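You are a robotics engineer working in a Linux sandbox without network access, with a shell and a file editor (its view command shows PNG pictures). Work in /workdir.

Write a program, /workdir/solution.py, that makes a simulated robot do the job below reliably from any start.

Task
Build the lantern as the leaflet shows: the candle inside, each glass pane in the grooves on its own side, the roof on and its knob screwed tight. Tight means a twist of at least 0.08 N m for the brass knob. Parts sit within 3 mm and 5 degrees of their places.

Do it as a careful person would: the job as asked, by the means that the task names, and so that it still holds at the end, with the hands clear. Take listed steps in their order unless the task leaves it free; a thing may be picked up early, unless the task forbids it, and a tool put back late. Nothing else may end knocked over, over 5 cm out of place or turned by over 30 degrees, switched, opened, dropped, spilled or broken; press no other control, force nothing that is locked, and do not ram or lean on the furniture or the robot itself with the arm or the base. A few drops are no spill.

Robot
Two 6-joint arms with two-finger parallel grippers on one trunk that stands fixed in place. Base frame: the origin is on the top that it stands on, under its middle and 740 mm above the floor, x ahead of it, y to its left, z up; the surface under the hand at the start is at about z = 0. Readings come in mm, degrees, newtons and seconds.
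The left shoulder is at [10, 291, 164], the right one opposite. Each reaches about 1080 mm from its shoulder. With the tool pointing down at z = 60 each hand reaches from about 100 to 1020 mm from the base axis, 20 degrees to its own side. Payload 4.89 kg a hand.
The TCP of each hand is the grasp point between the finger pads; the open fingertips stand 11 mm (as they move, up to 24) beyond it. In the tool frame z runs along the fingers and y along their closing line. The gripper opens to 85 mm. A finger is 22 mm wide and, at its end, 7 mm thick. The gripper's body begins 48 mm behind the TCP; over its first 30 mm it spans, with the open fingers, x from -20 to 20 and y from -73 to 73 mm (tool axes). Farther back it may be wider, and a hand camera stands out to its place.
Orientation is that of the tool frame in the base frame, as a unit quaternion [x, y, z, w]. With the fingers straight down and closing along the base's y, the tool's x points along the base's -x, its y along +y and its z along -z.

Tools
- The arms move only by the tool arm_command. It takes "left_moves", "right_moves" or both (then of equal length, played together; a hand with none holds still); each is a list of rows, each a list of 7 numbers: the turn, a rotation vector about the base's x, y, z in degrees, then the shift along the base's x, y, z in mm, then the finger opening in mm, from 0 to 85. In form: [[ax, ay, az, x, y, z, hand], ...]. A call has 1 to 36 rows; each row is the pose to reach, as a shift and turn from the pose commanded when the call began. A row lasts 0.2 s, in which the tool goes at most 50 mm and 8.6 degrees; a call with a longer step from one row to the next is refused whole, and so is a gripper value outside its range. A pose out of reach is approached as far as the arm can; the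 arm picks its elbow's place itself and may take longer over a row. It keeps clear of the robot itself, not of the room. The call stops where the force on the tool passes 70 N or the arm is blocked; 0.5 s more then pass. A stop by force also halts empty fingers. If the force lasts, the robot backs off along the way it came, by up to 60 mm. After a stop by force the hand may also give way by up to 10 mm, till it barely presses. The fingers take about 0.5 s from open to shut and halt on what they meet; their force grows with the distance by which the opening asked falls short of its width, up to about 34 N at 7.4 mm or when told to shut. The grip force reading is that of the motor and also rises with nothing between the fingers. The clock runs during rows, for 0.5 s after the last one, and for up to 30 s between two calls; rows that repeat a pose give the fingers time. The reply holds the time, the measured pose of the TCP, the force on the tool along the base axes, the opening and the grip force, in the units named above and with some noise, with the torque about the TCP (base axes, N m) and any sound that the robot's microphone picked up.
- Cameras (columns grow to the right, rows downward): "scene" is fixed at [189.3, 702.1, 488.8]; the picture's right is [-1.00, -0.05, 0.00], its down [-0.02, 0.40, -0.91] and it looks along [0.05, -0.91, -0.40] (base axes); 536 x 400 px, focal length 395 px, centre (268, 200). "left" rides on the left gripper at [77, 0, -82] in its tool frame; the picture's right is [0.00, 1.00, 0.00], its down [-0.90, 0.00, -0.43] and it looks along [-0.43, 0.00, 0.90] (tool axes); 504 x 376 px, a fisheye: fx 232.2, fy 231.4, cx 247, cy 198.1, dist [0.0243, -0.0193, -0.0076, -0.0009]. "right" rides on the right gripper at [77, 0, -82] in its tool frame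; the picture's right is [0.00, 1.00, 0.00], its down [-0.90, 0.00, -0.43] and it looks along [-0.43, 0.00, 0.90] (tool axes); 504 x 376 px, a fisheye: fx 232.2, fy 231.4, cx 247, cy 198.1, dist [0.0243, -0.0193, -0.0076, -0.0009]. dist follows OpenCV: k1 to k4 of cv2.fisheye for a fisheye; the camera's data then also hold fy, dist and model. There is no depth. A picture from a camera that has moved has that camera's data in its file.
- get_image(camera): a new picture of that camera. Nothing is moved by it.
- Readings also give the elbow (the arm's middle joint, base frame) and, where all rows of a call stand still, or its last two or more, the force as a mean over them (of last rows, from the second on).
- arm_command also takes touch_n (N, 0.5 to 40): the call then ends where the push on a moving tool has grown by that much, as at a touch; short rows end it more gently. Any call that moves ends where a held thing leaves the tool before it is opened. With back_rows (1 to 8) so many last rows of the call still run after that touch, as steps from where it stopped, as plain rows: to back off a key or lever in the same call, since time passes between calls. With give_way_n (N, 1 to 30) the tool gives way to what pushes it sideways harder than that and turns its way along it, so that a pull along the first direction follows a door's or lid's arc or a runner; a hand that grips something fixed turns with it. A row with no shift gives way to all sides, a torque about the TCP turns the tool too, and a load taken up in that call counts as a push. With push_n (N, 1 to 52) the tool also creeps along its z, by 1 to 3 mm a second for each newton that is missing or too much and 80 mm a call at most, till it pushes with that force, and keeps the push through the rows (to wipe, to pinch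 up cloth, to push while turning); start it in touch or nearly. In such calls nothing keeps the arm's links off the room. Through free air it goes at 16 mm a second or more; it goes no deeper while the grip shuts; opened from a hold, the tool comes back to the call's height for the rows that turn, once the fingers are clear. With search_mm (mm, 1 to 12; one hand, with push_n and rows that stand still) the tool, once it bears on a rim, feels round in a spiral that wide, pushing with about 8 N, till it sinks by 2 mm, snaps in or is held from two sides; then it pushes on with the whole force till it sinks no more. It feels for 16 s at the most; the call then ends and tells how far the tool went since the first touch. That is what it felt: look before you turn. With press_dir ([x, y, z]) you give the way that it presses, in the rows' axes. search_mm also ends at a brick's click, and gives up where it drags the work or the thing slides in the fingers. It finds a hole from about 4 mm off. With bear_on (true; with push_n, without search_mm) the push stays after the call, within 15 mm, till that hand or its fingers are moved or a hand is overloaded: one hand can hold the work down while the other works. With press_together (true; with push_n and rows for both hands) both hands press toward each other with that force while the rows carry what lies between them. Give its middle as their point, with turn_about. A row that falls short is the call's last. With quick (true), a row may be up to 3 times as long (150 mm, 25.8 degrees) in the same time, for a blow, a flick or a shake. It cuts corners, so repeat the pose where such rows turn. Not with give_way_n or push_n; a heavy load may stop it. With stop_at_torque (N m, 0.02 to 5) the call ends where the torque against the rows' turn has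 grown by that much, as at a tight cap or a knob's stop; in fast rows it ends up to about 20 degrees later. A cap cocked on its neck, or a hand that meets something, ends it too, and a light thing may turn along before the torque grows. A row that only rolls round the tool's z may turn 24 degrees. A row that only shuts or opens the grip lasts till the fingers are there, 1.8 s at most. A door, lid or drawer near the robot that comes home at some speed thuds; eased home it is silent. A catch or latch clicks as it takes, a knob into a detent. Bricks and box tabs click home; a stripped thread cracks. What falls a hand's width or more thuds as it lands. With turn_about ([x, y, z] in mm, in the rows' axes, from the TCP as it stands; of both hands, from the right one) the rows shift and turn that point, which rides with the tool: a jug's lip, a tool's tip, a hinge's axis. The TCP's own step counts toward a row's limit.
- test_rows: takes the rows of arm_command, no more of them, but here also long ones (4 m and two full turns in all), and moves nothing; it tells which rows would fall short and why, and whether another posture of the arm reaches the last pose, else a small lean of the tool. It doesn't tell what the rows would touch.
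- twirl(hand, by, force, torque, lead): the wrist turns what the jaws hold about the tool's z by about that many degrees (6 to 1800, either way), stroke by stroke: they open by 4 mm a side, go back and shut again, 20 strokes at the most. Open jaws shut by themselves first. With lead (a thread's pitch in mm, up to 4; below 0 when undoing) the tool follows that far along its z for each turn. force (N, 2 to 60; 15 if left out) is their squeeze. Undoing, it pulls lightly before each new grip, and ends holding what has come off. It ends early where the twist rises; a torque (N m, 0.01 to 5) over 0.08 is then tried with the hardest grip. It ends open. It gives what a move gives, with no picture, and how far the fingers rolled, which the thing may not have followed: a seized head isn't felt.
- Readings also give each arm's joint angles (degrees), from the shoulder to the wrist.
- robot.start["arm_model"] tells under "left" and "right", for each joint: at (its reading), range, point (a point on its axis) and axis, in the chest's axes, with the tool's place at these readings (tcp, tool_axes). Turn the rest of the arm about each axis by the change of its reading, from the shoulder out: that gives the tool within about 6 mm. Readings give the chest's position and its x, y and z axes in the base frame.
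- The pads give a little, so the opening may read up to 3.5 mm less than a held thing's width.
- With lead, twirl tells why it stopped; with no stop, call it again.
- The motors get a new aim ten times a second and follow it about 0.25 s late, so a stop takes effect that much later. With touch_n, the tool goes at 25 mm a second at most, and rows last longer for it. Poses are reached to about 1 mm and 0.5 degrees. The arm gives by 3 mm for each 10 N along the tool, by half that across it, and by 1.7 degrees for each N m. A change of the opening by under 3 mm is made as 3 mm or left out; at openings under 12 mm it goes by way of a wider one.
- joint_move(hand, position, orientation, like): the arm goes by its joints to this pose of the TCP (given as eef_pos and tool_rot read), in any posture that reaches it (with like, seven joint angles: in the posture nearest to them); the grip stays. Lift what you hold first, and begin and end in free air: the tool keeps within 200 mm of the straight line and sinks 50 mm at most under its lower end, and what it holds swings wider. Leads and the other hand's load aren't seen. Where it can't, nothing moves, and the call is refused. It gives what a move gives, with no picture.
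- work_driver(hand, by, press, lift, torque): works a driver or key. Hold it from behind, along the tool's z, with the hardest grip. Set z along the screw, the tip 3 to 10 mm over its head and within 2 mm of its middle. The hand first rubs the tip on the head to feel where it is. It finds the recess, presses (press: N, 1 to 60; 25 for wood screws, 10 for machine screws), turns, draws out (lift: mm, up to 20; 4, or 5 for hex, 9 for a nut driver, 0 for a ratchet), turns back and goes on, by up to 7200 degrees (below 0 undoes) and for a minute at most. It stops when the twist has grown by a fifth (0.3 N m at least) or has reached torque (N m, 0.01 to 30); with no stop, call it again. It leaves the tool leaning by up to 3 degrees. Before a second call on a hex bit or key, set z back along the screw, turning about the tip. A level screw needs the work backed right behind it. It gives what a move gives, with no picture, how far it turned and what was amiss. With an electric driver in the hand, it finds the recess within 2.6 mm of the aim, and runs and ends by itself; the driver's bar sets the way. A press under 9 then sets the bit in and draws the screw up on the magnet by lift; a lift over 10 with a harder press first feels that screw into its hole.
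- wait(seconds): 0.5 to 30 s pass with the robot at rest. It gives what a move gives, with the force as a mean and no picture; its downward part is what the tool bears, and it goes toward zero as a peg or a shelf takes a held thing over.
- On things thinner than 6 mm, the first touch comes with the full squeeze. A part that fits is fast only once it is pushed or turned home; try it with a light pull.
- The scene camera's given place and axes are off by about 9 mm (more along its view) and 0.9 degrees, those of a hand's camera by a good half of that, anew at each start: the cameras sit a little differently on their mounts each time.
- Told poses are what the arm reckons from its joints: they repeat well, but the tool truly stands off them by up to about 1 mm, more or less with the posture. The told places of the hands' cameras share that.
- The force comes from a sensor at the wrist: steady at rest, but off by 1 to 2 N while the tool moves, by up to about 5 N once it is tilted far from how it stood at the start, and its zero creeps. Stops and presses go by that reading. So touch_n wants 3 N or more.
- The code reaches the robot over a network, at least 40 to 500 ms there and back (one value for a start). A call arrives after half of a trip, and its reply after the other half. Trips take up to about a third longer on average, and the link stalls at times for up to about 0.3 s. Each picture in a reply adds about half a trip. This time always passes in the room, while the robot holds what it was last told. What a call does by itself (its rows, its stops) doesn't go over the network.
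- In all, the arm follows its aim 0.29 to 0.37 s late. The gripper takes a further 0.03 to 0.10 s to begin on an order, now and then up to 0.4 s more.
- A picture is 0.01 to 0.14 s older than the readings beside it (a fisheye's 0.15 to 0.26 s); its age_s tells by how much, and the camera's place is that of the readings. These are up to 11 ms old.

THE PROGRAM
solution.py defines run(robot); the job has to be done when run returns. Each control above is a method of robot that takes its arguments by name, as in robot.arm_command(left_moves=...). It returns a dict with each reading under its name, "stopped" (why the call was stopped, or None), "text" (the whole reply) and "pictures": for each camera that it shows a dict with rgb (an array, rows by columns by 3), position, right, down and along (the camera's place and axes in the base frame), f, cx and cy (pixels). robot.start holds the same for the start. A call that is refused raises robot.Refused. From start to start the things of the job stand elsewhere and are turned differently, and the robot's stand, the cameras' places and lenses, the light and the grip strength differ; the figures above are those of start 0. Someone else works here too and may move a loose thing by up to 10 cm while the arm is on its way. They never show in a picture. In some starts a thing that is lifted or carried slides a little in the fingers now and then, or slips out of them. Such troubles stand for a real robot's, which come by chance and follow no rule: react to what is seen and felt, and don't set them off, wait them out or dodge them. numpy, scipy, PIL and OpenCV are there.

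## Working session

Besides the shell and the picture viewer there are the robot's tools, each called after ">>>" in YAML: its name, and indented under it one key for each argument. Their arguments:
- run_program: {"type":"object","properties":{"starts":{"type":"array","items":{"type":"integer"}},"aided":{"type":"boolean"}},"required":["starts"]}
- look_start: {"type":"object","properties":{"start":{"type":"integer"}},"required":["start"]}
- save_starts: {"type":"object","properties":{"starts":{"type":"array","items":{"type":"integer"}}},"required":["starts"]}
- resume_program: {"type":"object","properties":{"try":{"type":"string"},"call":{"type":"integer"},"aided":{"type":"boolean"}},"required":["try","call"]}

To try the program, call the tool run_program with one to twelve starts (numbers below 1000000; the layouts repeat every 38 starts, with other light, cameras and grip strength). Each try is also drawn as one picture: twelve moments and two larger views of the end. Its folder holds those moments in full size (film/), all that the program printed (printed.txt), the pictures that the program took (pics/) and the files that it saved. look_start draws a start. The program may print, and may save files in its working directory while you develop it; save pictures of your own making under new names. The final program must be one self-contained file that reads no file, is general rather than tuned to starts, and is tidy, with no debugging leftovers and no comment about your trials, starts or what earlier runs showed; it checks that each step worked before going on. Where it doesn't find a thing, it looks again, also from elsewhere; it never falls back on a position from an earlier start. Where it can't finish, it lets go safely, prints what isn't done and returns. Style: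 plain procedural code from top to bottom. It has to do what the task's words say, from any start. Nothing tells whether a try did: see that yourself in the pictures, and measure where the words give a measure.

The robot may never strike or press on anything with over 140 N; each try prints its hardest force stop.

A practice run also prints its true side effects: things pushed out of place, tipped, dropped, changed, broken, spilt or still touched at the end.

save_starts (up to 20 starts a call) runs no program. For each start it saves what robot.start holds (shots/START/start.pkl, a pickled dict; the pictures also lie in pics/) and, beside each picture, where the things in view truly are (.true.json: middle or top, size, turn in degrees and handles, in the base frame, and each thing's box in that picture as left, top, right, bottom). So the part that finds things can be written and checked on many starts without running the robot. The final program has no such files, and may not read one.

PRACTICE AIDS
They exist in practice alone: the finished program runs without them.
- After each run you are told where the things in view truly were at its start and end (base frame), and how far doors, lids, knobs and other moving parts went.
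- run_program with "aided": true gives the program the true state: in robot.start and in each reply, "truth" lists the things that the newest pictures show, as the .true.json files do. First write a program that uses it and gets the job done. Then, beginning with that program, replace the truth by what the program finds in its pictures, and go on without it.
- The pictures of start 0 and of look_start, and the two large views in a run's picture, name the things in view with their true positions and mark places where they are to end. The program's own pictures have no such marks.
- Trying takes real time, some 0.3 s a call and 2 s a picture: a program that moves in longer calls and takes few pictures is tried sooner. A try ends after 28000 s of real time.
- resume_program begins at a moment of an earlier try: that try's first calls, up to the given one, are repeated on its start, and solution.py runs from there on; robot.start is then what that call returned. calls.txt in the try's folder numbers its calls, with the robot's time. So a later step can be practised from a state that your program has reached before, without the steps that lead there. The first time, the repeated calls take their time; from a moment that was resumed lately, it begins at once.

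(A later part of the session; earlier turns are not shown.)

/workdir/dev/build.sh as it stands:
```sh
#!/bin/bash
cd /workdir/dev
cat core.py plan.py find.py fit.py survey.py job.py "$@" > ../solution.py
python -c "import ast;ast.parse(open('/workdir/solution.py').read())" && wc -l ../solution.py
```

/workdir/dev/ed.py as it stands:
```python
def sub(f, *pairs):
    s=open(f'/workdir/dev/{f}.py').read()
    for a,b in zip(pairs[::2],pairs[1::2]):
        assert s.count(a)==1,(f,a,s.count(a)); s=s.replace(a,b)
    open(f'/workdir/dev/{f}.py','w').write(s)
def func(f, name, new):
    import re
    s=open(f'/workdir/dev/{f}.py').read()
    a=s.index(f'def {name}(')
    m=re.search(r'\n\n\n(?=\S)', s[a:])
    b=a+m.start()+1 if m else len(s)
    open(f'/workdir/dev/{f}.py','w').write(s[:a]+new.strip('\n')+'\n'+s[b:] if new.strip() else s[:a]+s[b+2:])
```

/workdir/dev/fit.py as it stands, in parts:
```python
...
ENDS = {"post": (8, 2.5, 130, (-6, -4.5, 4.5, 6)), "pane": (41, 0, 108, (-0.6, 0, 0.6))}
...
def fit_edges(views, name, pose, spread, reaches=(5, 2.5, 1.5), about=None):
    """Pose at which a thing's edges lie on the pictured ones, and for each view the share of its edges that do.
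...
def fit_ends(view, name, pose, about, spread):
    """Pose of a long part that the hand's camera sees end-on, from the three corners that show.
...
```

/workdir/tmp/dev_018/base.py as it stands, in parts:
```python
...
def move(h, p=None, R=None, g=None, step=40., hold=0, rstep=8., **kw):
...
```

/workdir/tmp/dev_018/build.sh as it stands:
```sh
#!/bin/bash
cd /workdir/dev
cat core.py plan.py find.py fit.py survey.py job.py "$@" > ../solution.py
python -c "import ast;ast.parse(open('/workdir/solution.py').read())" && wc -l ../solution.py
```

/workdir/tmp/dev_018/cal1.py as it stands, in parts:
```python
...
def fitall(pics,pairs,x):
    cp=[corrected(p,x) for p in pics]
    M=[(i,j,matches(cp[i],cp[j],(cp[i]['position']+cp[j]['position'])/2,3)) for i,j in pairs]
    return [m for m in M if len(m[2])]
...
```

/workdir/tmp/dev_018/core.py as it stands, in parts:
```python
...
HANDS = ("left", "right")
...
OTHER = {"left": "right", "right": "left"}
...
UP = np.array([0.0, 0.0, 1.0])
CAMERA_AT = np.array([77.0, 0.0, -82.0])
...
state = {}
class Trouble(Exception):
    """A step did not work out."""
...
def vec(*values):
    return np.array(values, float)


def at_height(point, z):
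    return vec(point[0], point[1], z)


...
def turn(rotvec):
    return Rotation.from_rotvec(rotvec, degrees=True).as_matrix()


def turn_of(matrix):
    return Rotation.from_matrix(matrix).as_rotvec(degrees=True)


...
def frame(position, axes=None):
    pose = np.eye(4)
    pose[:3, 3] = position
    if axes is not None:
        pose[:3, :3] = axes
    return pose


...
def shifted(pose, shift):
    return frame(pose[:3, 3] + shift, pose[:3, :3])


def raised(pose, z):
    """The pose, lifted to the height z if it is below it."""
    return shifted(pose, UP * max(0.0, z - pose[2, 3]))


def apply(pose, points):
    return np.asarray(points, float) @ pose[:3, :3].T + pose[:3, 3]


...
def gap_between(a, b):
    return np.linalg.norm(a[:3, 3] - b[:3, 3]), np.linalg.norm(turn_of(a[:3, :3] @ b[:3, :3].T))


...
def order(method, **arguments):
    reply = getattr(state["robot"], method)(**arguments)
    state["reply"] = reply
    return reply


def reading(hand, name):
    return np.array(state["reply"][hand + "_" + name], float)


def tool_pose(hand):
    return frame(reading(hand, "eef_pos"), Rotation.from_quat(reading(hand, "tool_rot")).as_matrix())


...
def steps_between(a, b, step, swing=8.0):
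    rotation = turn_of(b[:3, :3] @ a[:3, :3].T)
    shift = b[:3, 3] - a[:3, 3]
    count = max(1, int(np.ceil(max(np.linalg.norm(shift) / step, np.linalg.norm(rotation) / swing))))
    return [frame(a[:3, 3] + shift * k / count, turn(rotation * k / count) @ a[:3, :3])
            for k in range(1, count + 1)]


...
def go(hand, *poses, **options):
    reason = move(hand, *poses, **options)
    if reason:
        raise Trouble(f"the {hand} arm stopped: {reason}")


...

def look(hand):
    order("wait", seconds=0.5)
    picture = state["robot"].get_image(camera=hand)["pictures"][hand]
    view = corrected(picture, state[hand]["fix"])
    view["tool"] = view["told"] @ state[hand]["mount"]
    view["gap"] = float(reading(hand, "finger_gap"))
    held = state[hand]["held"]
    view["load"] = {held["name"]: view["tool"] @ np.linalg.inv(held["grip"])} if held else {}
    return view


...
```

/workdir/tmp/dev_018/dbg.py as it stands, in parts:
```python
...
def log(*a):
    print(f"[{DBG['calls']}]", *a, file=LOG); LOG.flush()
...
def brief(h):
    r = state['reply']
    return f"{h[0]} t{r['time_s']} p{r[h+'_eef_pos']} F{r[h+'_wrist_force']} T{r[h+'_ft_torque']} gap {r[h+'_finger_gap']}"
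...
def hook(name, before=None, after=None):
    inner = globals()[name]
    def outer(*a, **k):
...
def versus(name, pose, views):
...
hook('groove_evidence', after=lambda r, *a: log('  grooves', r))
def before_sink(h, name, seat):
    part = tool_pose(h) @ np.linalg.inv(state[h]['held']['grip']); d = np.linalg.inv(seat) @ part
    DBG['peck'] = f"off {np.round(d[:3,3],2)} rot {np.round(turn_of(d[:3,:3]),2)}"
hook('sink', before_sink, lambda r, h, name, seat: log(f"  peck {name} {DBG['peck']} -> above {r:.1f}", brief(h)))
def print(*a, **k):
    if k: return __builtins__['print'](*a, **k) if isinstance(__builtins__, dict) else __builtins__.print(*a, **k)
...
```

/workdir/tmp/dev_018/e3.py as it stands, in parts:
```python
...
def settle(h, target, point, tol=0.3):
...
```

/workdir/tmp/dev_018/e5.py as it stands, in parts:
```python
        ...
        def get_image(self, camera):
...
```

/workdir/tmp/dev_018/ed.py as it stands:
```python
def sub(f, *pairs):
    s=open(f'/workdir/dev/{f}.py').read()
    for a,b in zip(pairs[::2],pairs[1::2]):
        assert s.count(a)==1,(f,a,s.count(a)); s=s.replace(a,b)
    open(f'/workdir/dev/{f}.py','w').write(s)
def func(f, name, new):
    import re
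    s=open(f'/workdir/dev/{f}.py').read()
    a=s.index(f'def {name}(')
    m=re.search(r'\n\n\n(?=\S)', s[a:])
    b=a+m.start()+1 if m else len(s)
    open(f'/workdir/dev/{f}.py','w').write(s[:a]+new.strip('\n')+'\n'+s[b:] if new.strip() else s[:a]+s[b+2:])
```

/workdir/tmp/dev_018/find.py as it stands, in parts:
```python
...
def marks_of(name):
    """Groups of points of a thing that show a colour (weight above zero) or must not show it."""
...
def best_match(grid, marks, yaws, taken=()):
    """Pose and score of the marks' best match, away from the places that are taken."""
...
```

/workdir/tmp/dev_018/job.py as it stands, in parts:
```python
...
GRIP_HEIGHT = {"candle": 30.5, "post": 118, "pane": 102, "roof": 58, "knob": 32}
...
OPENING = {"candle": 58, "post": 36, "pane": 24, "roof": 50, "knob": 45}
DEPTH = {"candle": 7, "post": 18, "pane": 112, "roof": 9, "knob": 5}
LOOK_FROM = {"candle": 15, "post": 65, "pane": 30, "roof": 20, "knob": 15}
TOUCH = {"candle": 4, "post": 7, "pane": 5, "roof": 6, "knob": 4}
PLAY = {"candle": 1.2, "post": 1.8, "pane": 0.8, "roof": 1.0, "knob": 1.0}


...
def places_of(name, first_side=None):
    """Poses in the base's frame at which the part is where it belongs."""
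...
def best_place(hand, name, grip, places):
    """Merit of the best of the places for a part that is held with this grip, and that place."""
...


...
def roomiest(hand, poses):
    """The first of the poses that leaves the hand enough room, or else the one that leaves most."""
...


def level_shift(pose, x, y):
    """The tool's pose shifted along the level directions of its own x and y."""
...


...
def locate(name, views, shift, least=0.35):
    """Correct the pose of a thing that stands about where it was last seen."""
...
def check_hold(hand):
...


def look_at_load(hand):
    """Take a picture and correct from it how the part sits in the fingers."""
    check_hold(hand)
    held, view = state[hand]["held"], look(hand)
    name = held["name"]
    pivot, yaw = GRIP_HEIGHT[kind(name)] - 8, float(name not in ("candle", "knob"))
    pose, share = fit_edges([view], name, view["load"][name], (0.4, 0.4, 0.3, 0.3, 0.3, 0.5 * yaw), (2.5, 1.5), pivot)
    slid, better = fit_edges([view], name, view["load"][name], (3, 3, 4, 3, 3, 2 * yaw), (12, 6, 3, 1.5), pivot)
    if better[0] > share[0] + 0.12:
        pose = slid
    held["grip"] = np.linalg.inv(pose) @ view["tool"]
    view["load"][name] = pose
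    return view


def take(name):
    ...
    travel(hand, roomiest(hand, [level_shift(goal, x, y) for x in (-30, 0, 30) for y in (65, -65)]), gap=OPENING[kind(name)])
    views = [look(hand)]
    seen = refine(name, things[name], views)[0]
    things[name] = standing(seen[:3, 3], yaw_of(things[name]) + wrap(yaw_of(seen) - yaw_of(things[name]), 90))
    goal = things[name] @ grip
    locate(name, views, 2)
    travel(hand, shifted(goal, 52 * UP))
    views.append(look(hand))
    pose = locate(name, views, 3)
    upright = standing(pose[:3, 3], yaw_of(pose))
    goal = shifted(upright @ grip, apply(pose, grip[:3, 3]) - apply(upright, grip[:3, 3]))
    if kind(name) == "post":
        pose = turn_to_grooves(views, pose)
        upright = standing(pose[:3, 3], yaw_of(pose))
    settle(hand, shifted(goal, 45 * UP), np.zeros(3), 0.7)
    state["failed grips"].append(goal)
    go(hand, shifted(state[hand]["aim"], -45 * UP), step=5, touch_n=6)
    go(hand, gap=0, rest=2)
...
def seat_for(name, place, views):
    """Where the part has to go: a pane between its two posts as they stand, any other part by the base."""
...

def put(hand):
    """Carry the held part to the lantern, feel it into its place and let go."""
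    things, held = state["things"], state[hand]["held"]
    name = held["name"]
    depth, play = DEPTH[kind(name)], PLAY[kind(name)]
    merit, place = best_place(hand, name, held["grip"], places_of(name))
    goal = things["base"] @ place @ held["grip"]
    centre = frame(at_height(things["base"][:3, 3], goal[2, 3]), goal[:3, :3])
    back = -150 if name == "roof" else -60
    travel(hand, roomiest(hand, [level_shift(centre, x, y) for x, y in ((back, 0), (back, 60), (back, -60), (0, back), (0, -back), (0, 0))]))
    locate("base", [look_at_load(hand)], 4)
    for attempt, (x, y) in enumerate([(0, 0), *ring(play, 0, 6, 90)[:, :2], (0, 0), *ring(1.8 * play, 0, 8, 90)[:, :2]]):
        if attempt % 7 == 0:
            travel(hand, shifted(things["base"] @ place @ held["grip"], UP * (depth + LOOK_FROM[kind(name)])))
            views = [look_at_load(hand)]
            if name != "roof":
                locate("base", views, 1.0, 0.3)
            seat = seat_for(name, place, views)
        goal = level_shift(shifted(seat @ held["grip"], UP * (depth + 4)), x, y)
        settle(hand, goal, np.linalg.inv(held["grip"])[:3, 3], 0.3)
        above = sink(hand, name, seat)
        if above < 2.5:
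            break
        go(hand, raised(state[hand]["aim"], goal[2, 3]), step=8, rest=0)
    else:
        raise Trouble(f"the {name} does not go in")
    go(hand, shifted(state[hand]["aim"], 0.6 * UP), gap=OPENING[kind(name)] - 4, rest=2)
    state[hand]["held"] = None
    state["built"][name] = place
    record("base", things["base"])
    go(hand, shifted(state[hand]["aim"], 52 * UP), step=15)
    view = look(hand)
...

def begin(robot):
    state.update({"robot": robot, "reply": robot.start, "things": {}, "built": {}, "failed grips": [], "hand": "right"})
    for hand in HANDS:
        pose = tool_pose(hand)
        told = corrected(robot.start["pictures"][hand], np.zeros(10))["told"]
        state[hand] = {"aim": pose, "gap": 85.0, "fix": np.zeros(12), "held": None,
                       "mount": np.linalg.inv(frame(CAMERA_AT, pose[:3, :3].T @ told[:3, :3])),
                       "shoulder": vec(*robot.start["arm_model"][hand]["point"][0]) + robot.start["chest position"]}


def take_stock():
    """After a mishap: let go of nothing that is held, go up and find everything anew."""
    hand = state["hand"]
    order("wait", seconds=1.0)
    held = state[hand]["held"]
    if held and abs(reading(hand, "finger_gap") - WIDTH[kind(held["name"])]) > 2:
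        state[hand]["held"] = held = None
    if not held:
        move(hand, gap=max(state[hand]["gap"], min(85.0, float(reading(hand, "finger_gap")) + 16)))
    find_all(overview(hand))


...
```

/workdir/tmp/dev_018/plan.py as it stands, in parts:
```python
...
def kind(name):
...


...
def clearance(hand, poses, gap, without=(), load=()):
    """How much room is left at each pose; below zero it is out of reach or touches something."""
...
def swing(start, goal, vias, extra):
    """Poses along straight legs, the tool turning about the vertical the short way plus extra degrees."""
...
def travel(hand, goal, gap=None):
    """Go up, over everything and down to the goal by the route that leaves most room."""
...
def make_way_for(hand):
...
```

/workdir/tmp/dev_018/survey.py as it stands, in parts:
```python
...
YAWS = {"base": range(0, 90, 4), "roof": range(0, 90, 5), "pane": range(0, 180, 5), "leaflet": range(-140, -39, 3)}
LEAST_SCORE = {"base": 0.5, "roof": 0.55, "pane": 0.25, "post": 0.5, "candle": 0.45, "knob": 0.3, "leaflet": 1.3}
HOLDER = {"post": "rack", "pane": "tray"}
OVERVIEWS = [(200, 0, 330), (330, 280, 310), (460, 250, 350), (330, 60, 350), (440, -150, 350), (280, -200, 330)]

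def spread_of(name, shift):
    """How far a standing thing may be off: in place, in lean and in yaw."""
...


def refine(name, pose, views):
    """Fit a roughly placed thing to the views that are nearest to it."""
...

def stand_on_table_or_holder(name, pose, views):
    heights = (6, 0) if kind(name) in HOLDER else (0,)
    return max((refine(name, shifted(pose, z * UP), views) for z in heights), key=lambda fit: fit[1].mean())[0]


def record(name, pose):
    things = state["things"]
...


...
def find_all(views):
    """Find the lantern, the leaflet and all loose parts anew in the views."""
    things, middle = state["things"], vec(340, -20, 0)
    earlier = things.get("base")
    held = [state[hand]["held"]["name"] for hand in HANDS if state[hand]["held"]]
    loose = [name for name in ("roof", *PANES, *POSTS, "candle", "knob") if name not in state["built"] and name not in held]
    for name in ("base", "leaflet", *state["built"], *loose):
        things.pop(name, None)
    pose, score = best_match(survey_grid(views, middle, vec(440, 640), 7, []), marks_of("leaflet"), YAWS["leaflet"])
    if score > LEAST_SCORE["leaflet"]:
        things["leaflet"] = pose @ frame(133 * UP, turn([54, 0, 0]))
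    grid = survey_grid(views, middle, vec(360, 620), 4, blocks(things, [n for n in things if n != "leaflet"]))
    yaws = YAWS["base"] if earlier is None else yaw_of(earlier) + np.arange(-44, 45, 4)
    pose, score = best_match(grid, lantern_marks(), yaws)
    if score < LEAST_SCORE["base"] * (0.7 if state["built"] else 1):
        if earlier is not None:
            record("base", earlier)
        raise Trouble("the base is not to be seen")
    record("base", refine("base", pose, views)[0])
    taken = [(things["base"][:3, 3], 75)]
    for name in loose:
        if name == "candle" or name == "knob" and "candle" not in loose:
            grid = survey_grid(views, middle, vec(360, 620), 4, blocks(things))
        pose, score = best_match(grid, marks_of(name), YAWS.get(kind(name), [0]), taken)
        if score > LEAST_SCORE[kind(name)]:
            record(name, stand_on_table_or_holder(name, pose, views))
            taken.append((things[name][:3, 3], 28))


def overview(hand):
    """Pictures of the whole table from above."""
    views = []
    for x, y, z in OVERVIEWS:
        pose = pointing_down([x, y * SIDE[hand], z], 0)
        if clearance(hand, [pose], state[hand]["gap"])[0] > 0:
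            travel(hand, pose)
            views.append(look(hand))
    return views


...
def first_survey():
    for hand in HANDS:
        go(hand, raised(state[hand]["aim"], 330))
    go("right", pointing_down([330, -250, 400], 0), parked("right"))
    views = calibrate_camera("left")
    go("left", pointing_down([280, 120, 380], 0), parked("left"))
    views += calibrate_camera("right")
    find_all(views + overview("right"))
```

>>> resume_program:
  try: "018_start53"
  call: 90
  aided: true

```text
start 53: the program ran to its end; ended at 271 s after 51 calls; force stops 0; side effects: none; picture: runs/021_start53/film.png
truly, at the start (base frame, mm): lantern base middle [319.0, -15.0, 15.0], turned 76.0 degrees; grooved post middle [406.0, -174.0, 71.0], turned 76.0 degrees; grooved post middle [394.0, -220.0, 71.0], turned 166.0 degrees; grooved post middle [382.0, -267.0, 71.0], turned 76.0 degrees; grooved post middle [370.0, -313.0, 71.0], turned 166.0 degrees; battery candle middle [112.0, -173.0, 17.0], turned 66.0 degrees; glass pane middle [240.0, 175.0, 60.0], turned -105.0 degrees; glass pane middle [436.0, 250.0, 60.0], turned -84.0 degrees; glass pane middle [269.0, 286.0, 60.0], turned -105.0 degrees; glass pane middle [452.0, 137.0, 60.0], turned -84.0 degrees; copper roof middle [227.0, -345.0, 32.0], turned 20.0 degrees; brass knob middle [458.0, -412.0, 13.0], turned -136.0 degrees; lantern leaflet middle [622.0, -95.0, 133.0], turned -96.0 degrees; post holder middle [388.0, -243.0, 11.0], turned -104.0 degrees; pane holder middle [444.0, 194.0, 10.0], turned -84.0 degrees; pane holder middle [253.0, 231.0, 10.0], turned -105.0 degrees
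truly, at the end (base frame, mm): lantern base middle [319.0, -15.0, 15.0], turned 76.0 degrees; grooved post middle [406.0, -174.0, 71.0], turned 76.0 degrees; grooved post middle [394.0, -220.0, 71.0], turned 166.0 degrees; grooved post middle [382.0, -267.0, 71.0], turned 76.0 degrees; grooved post middle [370.0, -313.0, 71.0], turned 166.0 degrees; battery candle middle [318.0, -15.0, 39.0], turned 82.0 degrees; glass pane middle [240.0, 175.0, 60.0], turned -105.0 degrees; glass pane middle [436.0, 250.0, 60.0], turned -84.0 degrees; glass pane middle [269.0, 286.0, 60.0], turned -105.0 degrees; glass pane middle [452.0, 137.0, 60.0], turned -84.0 degrees; copper roof middle [227.0, -345.0, 32.0], turned 20.0 degrees; brass knob middle [458.0, -412.0, 13.0], turned -136.0 degrees; post holder middle [388.0, -243.0, 11.0], turned -104.0 degrees; lantern leaflet middle [622.0, -95.0, 133.0], turned -96.0 degrees; pane holder middle [444.0, 194.0, 10.0], turned -84.0 degrees
```

```bash
cd /workdir; cut -c1-200 runs/021_start53/log.txt
```

```text
[7] 0 0 52 go [ 394.2 -219.7  175.7] wait [ 394.2 -219.7  175.7] camtool-b [-0.47  0.    0.23] fit [ 393.07 -220.61] fit-rel [-0.66 -0.91]
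[11] 0 65 70 go [ 394.2 -219.6  175.6] wait [ 393.9 -219.6  175.6] camtool-b [-0.47 -0.1   0.33] fit [ 392.96 -220.54] fit-rel [-0.47 -0.84]
[15] 0 -65 70 go [ 394.1 -219.8  175.8] wait [ 394.2 -219.9  175.7] camtool-b [-0.46  0.1   0.33] fit [ 393.06 -220.71] fit-rel [-0.67 -0.9 ]
[19] -60 0 52 go [ 394.2 -219.9  175.3] wait [ 394.3 -219.7  175.4] camtool-b [-0.55  0.1   0.43] fit [ 393.07 -220.61] fit-rel [-0.68 -1.01]
[23] 40 0 52 go [ 394.4 -220.   175.9] wait [ 394.2 -220.2  175.8] camtool-b [-0.47  0.1   0.23] fit [ 393.06 -220.79] fit-rel [-0.67 -0.7 ]
[27] 0 0 100 go [ 393.9 -219.6  176. ] wait [ 393.9 -219.6  176. ] camtool-b [-0.46  0.2   0.33] fit [ 392.87 -220.73] fit-rel [-0.56 -1.33]
[31] 0 4 52 go [ 394.2 -219.3  175.7] wait [ 394.2 -219.4  175.7] camtool-b [-0.36  0.    0.53] fit [ 393.04 -220.87] fit-rel [-0.79 -1.47]
[35] 0 -4 52 go [ 394.3 -219.6  175.8] wait [ 394.3 -219.6  175.8] camtool-b [-0.47  0.3   0.33] fit [ 393.02 -220.81] fit-rel [-0.81 -1.51]
[39] 4 0 52 go [ 394.5 -219.5  175.8] wait [ 394.4 -219.5  175.8] camtool-b [-0.46  0.    0.13] fit [ 393.04 -220.82] fit-rel [-0.9  -1.32]
[43] -4 0 52 go [ 393.7 -219.6  175.6] wait [ 393.8 -219.6  175.6] camtool-b [-0.47  0.1   0.33] fit [ 392.98 -220.46] fit-rel [-0.35 -0.96]
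[47] 0 65 70 go [ 394.2 -219.5  175.6] wait [ 393.9 -219.5  175.7] camtool-b [-0.46  0.1   0.23] fit [ 392.91 -220.74] fit-rel [-0.52 -1.34]
[51] 0 -65 70 go [ 394.3 -219.6  176. ] wait [ 394.4 -219.6  175.9] camtool-b [-0.36  0.    0.03] fit [ 393.12 -220.53] fit-rel [-0.92 -0.93]
```

```bash
cd /workdir
cat > dev/t3.py <<'E'
from ed import *
func('core','look','''
def look(hand):
    order("wait", seconds=0.5)
    picture = state["robot"].get_image(camera=hand)["pictures"][hand]
    tool = frame(reading(hand, "eef_pos"), axes_of(picture) @ state[hand]["mount"])
    view = corrected({**picture, "position": apply(tool, CAMERA_AT)}, state[hand]["fix"])
    held = state[hand]["held"]
    load = {held["name"]: tool @ np.linalg.inv(held["grip"])} if held else {}
    return {**view, "tool": tool, "gap": float(reading(hand, "finger_gap")), "load": load}
''')
func('core','corrected','''
def axes_of(picture):
    u, _, v = np.linalg.svd(np.stack([picture["right"], picture["down"], picture["along"]], 1))
    return u @ v


def corrected(picture, fix):
    """The camera of a picture with the found errors of its mount and lens taken out."""
    return {"rgb": picture["rgb"], "picture": picture,
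            "pose": frame(picture["position"], axes_of(picture)) @ frame(fix[:3], turn(fix[3:6])),
            "focal": vec(picture["f"], picture["fy"]) * (1 + fix[6] / 100),
            "centre": vec(picture["cx"], picture["cy"]) + fix[7:9],
            "dist": np.asarray(picture["dist"], float) + [fix[9] / 100, 0, 0, 0]}
''')
func('job','begin','''
def begin(robot):
    state.update({"robot": robot, "reply": robot.start, "things": {}, "built": {}, "failed grips": [], "hand": "right"})
    for hand in HANDS:
        pose = tool_pose(hand)
        state[hand] = {"aim": pose, "gap": 85.0, "fix": np.zeros(12), "held": None,
                       "mount": axes_of(robot.start["pictures"][hand]).T @ pose[:3, :3],
                       "shoulder": vec(*robot.start["arm_model"][hand]["point"][0]) + robot.start["chest position"]}
''')
func('job','look_at_load','''
def look_at_load(hand, lifted=True):
    """Take a picture and correct from it how the part sits in the fingers; once lifted, it may slide down or swing."""
    check_hold(hand)
    held, view = state[hand]["held"], look(hand)
    name, across = held["name"], view["tool"][:3, 1]
    pose = view["load"][name]
    pads = frame(apply(pose, UP * (GRIP_HEIGHT[kind(name)] - 8)), np.stack([np.cross(across, UP), across, UP], 1))
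    x, z, pitch = (0.4, 4, 2.5) if lifted else (1.2, 0.3, 0.05)
    if kind(name) in ENDS:
        pose = fit_ends(view, name, pose, pads, vec(x, z, pitch))
        pose = fit_edges([view], name, pose, (0, 0.4, 0, 0.2, 0, 0.4), (2.5, 1.5), pads)[0]
    else:
        yaw, pitch = 0.5 * (name == "roof"), pitch * (name != "knob")
        slid, better = fit_edges([view], name, pose, (x, 0.4, z, 0.2, pitch, yaw), (10, 5, 2.5, 1.5), pads)
        pose, share = fit_edges([view], name, pose, (x, 0.4, 0.3, 0.2, 0.1, yaw), (2.5, 1.5), pads)
        if better[0] > share[0] + 0.1:
            pose = slid
    held["grip"] = np.linalg.inv(pose) @ view["tool"]
    view["load"][name] = pose
    return view
''')
sub('job','''    look_at_load(hand)
    go(hand, shifted(state[hand]["aim"], 24 * UP)''','''    look_at_load(hand, lifted=False)
    go(hand, shifted(state[hand]["aim"], 24 * UP)''',
'''    pose = locate(name, views, 3)
''','''    pose = locate(name, views if kind(name) == "pane" else views[1:], 2)
''',
'''PLAY = {"candle": 1.2, "post": 1.8, "pane": 0.8, "roof": 1.0, "knob": 1.0}
''','''PLAY = {"candle": 1.2, "post": 1.8, "pane": 1.2, "roof": 1.1, "knob": 1.1}
SHORTFALL = {"candle": 2.5, "post": 6, "pane": 10, "roof": 3, "knob": 1.8}
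SEARCHES = ([(0, 0), (1, 0), (-1, 0), (0, 0.8), (0, -0.8), (2, 0), (-2, 0), (0, 0)],
            [(0, 0), (1, 1), (-1, -1), (1, -1), (-1, 1), (3, 0), (-3, 0), (0, 1.8), (0, -1.8), (0, 0)])
''')
func('job','sink','''
def way_in(hand, name, seat):
    """Poses of the tool that take the part from just above the rim to a little below its seat.

    A pane dips one corner into its groove first, eases that post outward and then levels out.
    """
    grip, depth = state[hand]["held"]["grip"], DEPTH[kind(name)]
    poses = [shifted(seat, UP * (depth + 5)) @ grip]
    if kind(name) == "pane":
        entries = [[seat @ frame([side * (41 + x), 0, depth + z], turn([0, side * tilt, 0])) @ frame([-41 * side, 0, 0]) @ grip
                    for x, z, tilt in ((-1.8, 5, 6), (-1.8, -5, 6), (1.6, -5, 6), (1.6, -5, 0), (0, -7, 0))] for side in (1, -1)]
        stages = max(entries, key=lambda stages: clearance(hand, stages[:2], 3).min())
        poses = stages[:1] + [pose for a, b in zip(stages, stages[1:]) for pose in steps_between(a, b, 1.2, 0.8)]
        depth -= 12
    heights = np.r_[np.arange(depth + 4, depth - 6, -1), np.arange(depth - 6, 10, -3), np.arange(min(depth - 6, 10), -6, -1)]
    return poses + [shifted(seat, UP * height) @ grip for height in heights]


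def sink(hand, name, seat, poses):
    """Lower the part through the poses till it touches; returns how far above its seat it is then."""
    grip = state[hand]["held"]["grip"]
    settle(hand, poses[0], np.linalg.inv(grip)[:3, 3], 0.3)
    lag = (state[hand]["aim"] - poses[0])[:3, 3]
    move(hand, *[shifted(pose, lag) for pose in poses[1:]], rest=0, touch_n=TOUCH[kind(name)])
    check_hold(hand)
    return (tool_pose(hand) @ np.linalg.inv(grip))[2, 3] - seat[2, 3]


def feel_in(hand, name, place, search):
    """Look from close by and try the offsets of the search in turn; returns whether the part has gone in."""
    held, depth = state[hand]["held"], DEPTH[kind(name)]
    hover = shifted(state["things"]["base"] @ place @ held["grip"], UP * (depth + LOOK_FROM[kind(name)]))
    asides = [level_shift(hover, 0, side * 14 * (kind(name) in ENDS)) for side in (1, -1)]
    travel(hand, min(asides, key=lambda pose: gap_between(pose, state["things"]["base"])[0]))
    views = [look_at_load(hand)]
    if name != "roof":
        locate("base", views, 1.0, 0.3)
    seat, rim = seat_for(name, place, views), depth
    way = way_in(hand, name, seat)
    go(hand, at_level(way[0], hover[2, 3]), rest=0)
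    for x, y in PLAY[kind(name)] * np.array(search):
        poses = [level_shift(pose, x, y) for pose in way]
        above = sink(hand, name, seat, poses)
        if kind(name) == "pane" and SHORTFALL["pane"] < above < depth - 15:
            look_at_load(hand)
            above = sink(hand, name, seat, [shifted(seat, UP * z) @ held["grip"] for z in np.arange(above + 2, -6, -1.5)])
        if above < rim - depth + SHORTFALL[kind(name)]:
            return True
        rim = max(rim, above)
        go(hand, raised(state[hand]["aim"], poses[0][2, 3]), step=4, rest=0)
    return False
''')
func('job','put','''
def put(hand):
    """Carry the held part to the lantern, feel it into its place and let go."""
    things, held = state["things"], state[hand]["held"]
    name = held["name"]
    place = best_place(hand, name, held["grip"], places_of(name))[1]
    back = -150 if name == "roof" else -60
    for search in SEARCHES:
        centre = frame(things["base"][:3, 3], (things["base"] @ place @ held["grip"])[:3, :3])
        shifts = ((back, 0), (back, 60), (back, -60), (0, back), (0, -back), (0, 0))
        travel(hand, roomiest(hand, [level_shift(centre, x, y) for x, y in shifts]))
        locate("base", [look_at_load(hand)], 4)
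        if feel_in(hand, name, place, search):
            break
    else:
        raise Trouble(f"the {name} does not go in")
    go(hand, shifted(state[hand]["aim"], 0.6 * UP), gap=OPENING[kind(name)] - 4, rest=2)
    state[hand]["held"] = None
    state["built"][name] = place
    record("base", things["base"])
    go(hand, shifted(state[hand]["aim"], 52 * UP), step=15)
    view = look(hand)
    pose, share = fit_edges([view], name, things[name], spread_of(name, 2), (3, 1.5))
''')
sub('core','''def raised(pose, z):
    """The pose, lifted to the height z if it is below it."""
    return shifted(pose, UP * max(0.0, z - pose[2, 3]))
''','''def at_level(pose, z):
    return frame(at_height(pose[:3, 3], z), pose[:3, :3])


def raised(pose, z):
    """The pose, lifted to the height z if it is below it."""
    return at_level(pose, max(z, pose[2, 3]))
''')
func('survey','stand_on_table_or_holder','''
def stand_on_table_or_holder(name, pose, views):
    """Fit a thing at the heights at which it can stand: a pane in its tray, a post in its rack or on the table."""
    heights = {"pane": [6], "post": [6, 0]}.get(kind(name), [0])
    return max((refine(name, at_level(pose, z), views) for z in heights), key=lambda fit: fit[1].mean() + 0.015 * fit[0][2, 3])
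''')
sub('survey','''        pose, score = best_match(grid, marks_of(name), YAWS.get(kind(name), [0]), taken)
        if score > LEAST_SCORE[kind(name)]:
            record(name, stand_on_table_or_holder(name, pose, views))
            taken.append((things[name][:3, 3], 28))
''','''        misleading = []
        while name not in things and len(misleading) < 3:
            pose, score = best_match(grid, marks_of(name), YAWS.get(kind(name), [0]), taken + misleading)
            if score < LEAST_SCORE[kind(name)]:
                break
            misleading.append((pose[:3, 3], 25))
            pose, shares = stand_on_table_or_holder(name, pose, views)
            if shares.mean() > 0.3:
                record(name, pose)
                taken.append((pose[:3, 3], 28))
''','''    taken = [(things["base"][:3, 3], 75)]''','''    taken = [(things["base"][:3, 3], 75), (np.zeros(3), 65)] + [(state[hand]["shoulder"], 85) for hand in HANDS]''',
'''OVERVIEWS = [(200, 0, 330), (330, 280, 310), (460, 250, 350), (330, 60, 350), (440, -150, 350), (280, -200, 330)]''',
'''OVERVIEWS = [(230, 0, 330), (330, 280, 310), (460, 280, 350), (420, 40, 350)]''',
'''    find_all(views + overview("right"))''','''    find_all(views + overview("right") + overview("left"))''',
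'''    """Pictures of the whole table from above."""
    views = []
''','''    """Pictures of the hand's half of the table from above."""
    make_way_for(hand)
    views = []
''')
sub('job','''    find_all(overview(hand))''','''    find_all(overview(hand) + overview(OTHER[hand]))''')
sub('dbg','''def before_sink(h, name, seat):
    part = tool_pose(h) @ np.linalg.inv(state[h]['held']['grip']); d = np.linalg.inv(seat) @ part
    DBG['peck'] = f"off {np.round(d[:3,3],2)} rot {np.round(turn_of(d[:3,:3]),2)}"
hook('sink', before_sink, lambda r, h, name, seat: log(f"  peck {name} {DBG['peck']} -> above {r:.1f}", brief(h)))
''','''def after_sink(r, h, name, seat, poses):
    part = tool_pose(h) @ np.linalg.inv(state[h]['held']['grip']); d = (part - seat)[:3, 3] @ tool_pose(h)[:3, :3]
    log(f"  peck {name} off {np.round(d[:2],1)} -> above {r:.1f}", brief(h))
hook('sink', after=after_sink)
def after_ends(r, view, name, pose, about, spread):
    d = np.linalg.inv(about) @ r @ np.linalg.inv(pose) @ about
    log(f"  ends {name} v{view['id']} d{np.round(d[[0,2],3],1)} pitch {turn_of(d[:3,:3])[1]:.1f}", versus(name, r, [view]))
hook('fit_ends', after=after_ends)
''')
E
python dev/t3.py && dev/build.sh dbg.py
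```

```text
1299 ../solution.py
```

```bash
cd /workdir && ls dev && wc -l dev/*.py solution.py && cat dev/build.sh dev/sum.sh
```

```text
base.py
build.sh
cal0.py
cal1.py
cal2.py
cal3.py
col.py
core.py
dbg.py
e1.py
e2.py
e3.py
e4.py
e5.py
e6.py
e7.py
e8.py
ed.py
feas.py
find.py
fit.py
geo.py
geo2.py
job.py
lib.py
mont.py
plan.py
prep.py
res.py
sum.sh
survey.py
t.py
t2.py
t3.py
tfind.py
view.py
x.py
    45 dev/base.py
    80 dev/cal0.py
    15 dev/cal1.py
    26 dev/cal2.py
    28 dev/cal3.py
    45 dev/col.py
   315 dev/core.py
    87 dev/dbg.py
    56 dev/e1.py
    78 dev/e2.py
    55 dev/e3.py
    23 dev/e4.py
    26 dev/e5.py
    26 dev/e6.py
    31 dev/e7.py
    23 dev/e8.py
    12 dev/ed.py
    60 dev/feas.py
    83 dev/find.py
   203 dev/fit.py
    26 dev/geo.py
    22 dev/geo2.py
   344 dev/job.py
    45 dev/lib.py
    11 dev/mont.py
   154 dev/plan.py
    12 dev/prep.py
     6 dev/res.py
   113 dev/survey.py
    48 dev/t.py
     8 dev/t2.py
   199 dev/t3.py
    21 dev/tfind.py
    18 dev/view.py
    12 dev/x.py
  1299 solution.py
  3655 total
#!/bin/bash
cd /workdir/dev
cat core.py plan.py find.py fit.py survey.py job.py "$@" > ../solution.py
python -c "import ast;ast.parse(open('/workdir/solution.py').read())" && wc -l ../solution.py
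#!/bin/bash
# short summary of runs: sum.sh 018 [pattern]
for d in /workdir/runs/$1_start*; do echo "== $(basename $d)"; grep -E "${2:-STOP|EXTRA|PRINT|ODD|END|Error|missing \[.+\]}" $d/log.txt | cut -c1-${3:-200} | head -${4:-14}; done
```

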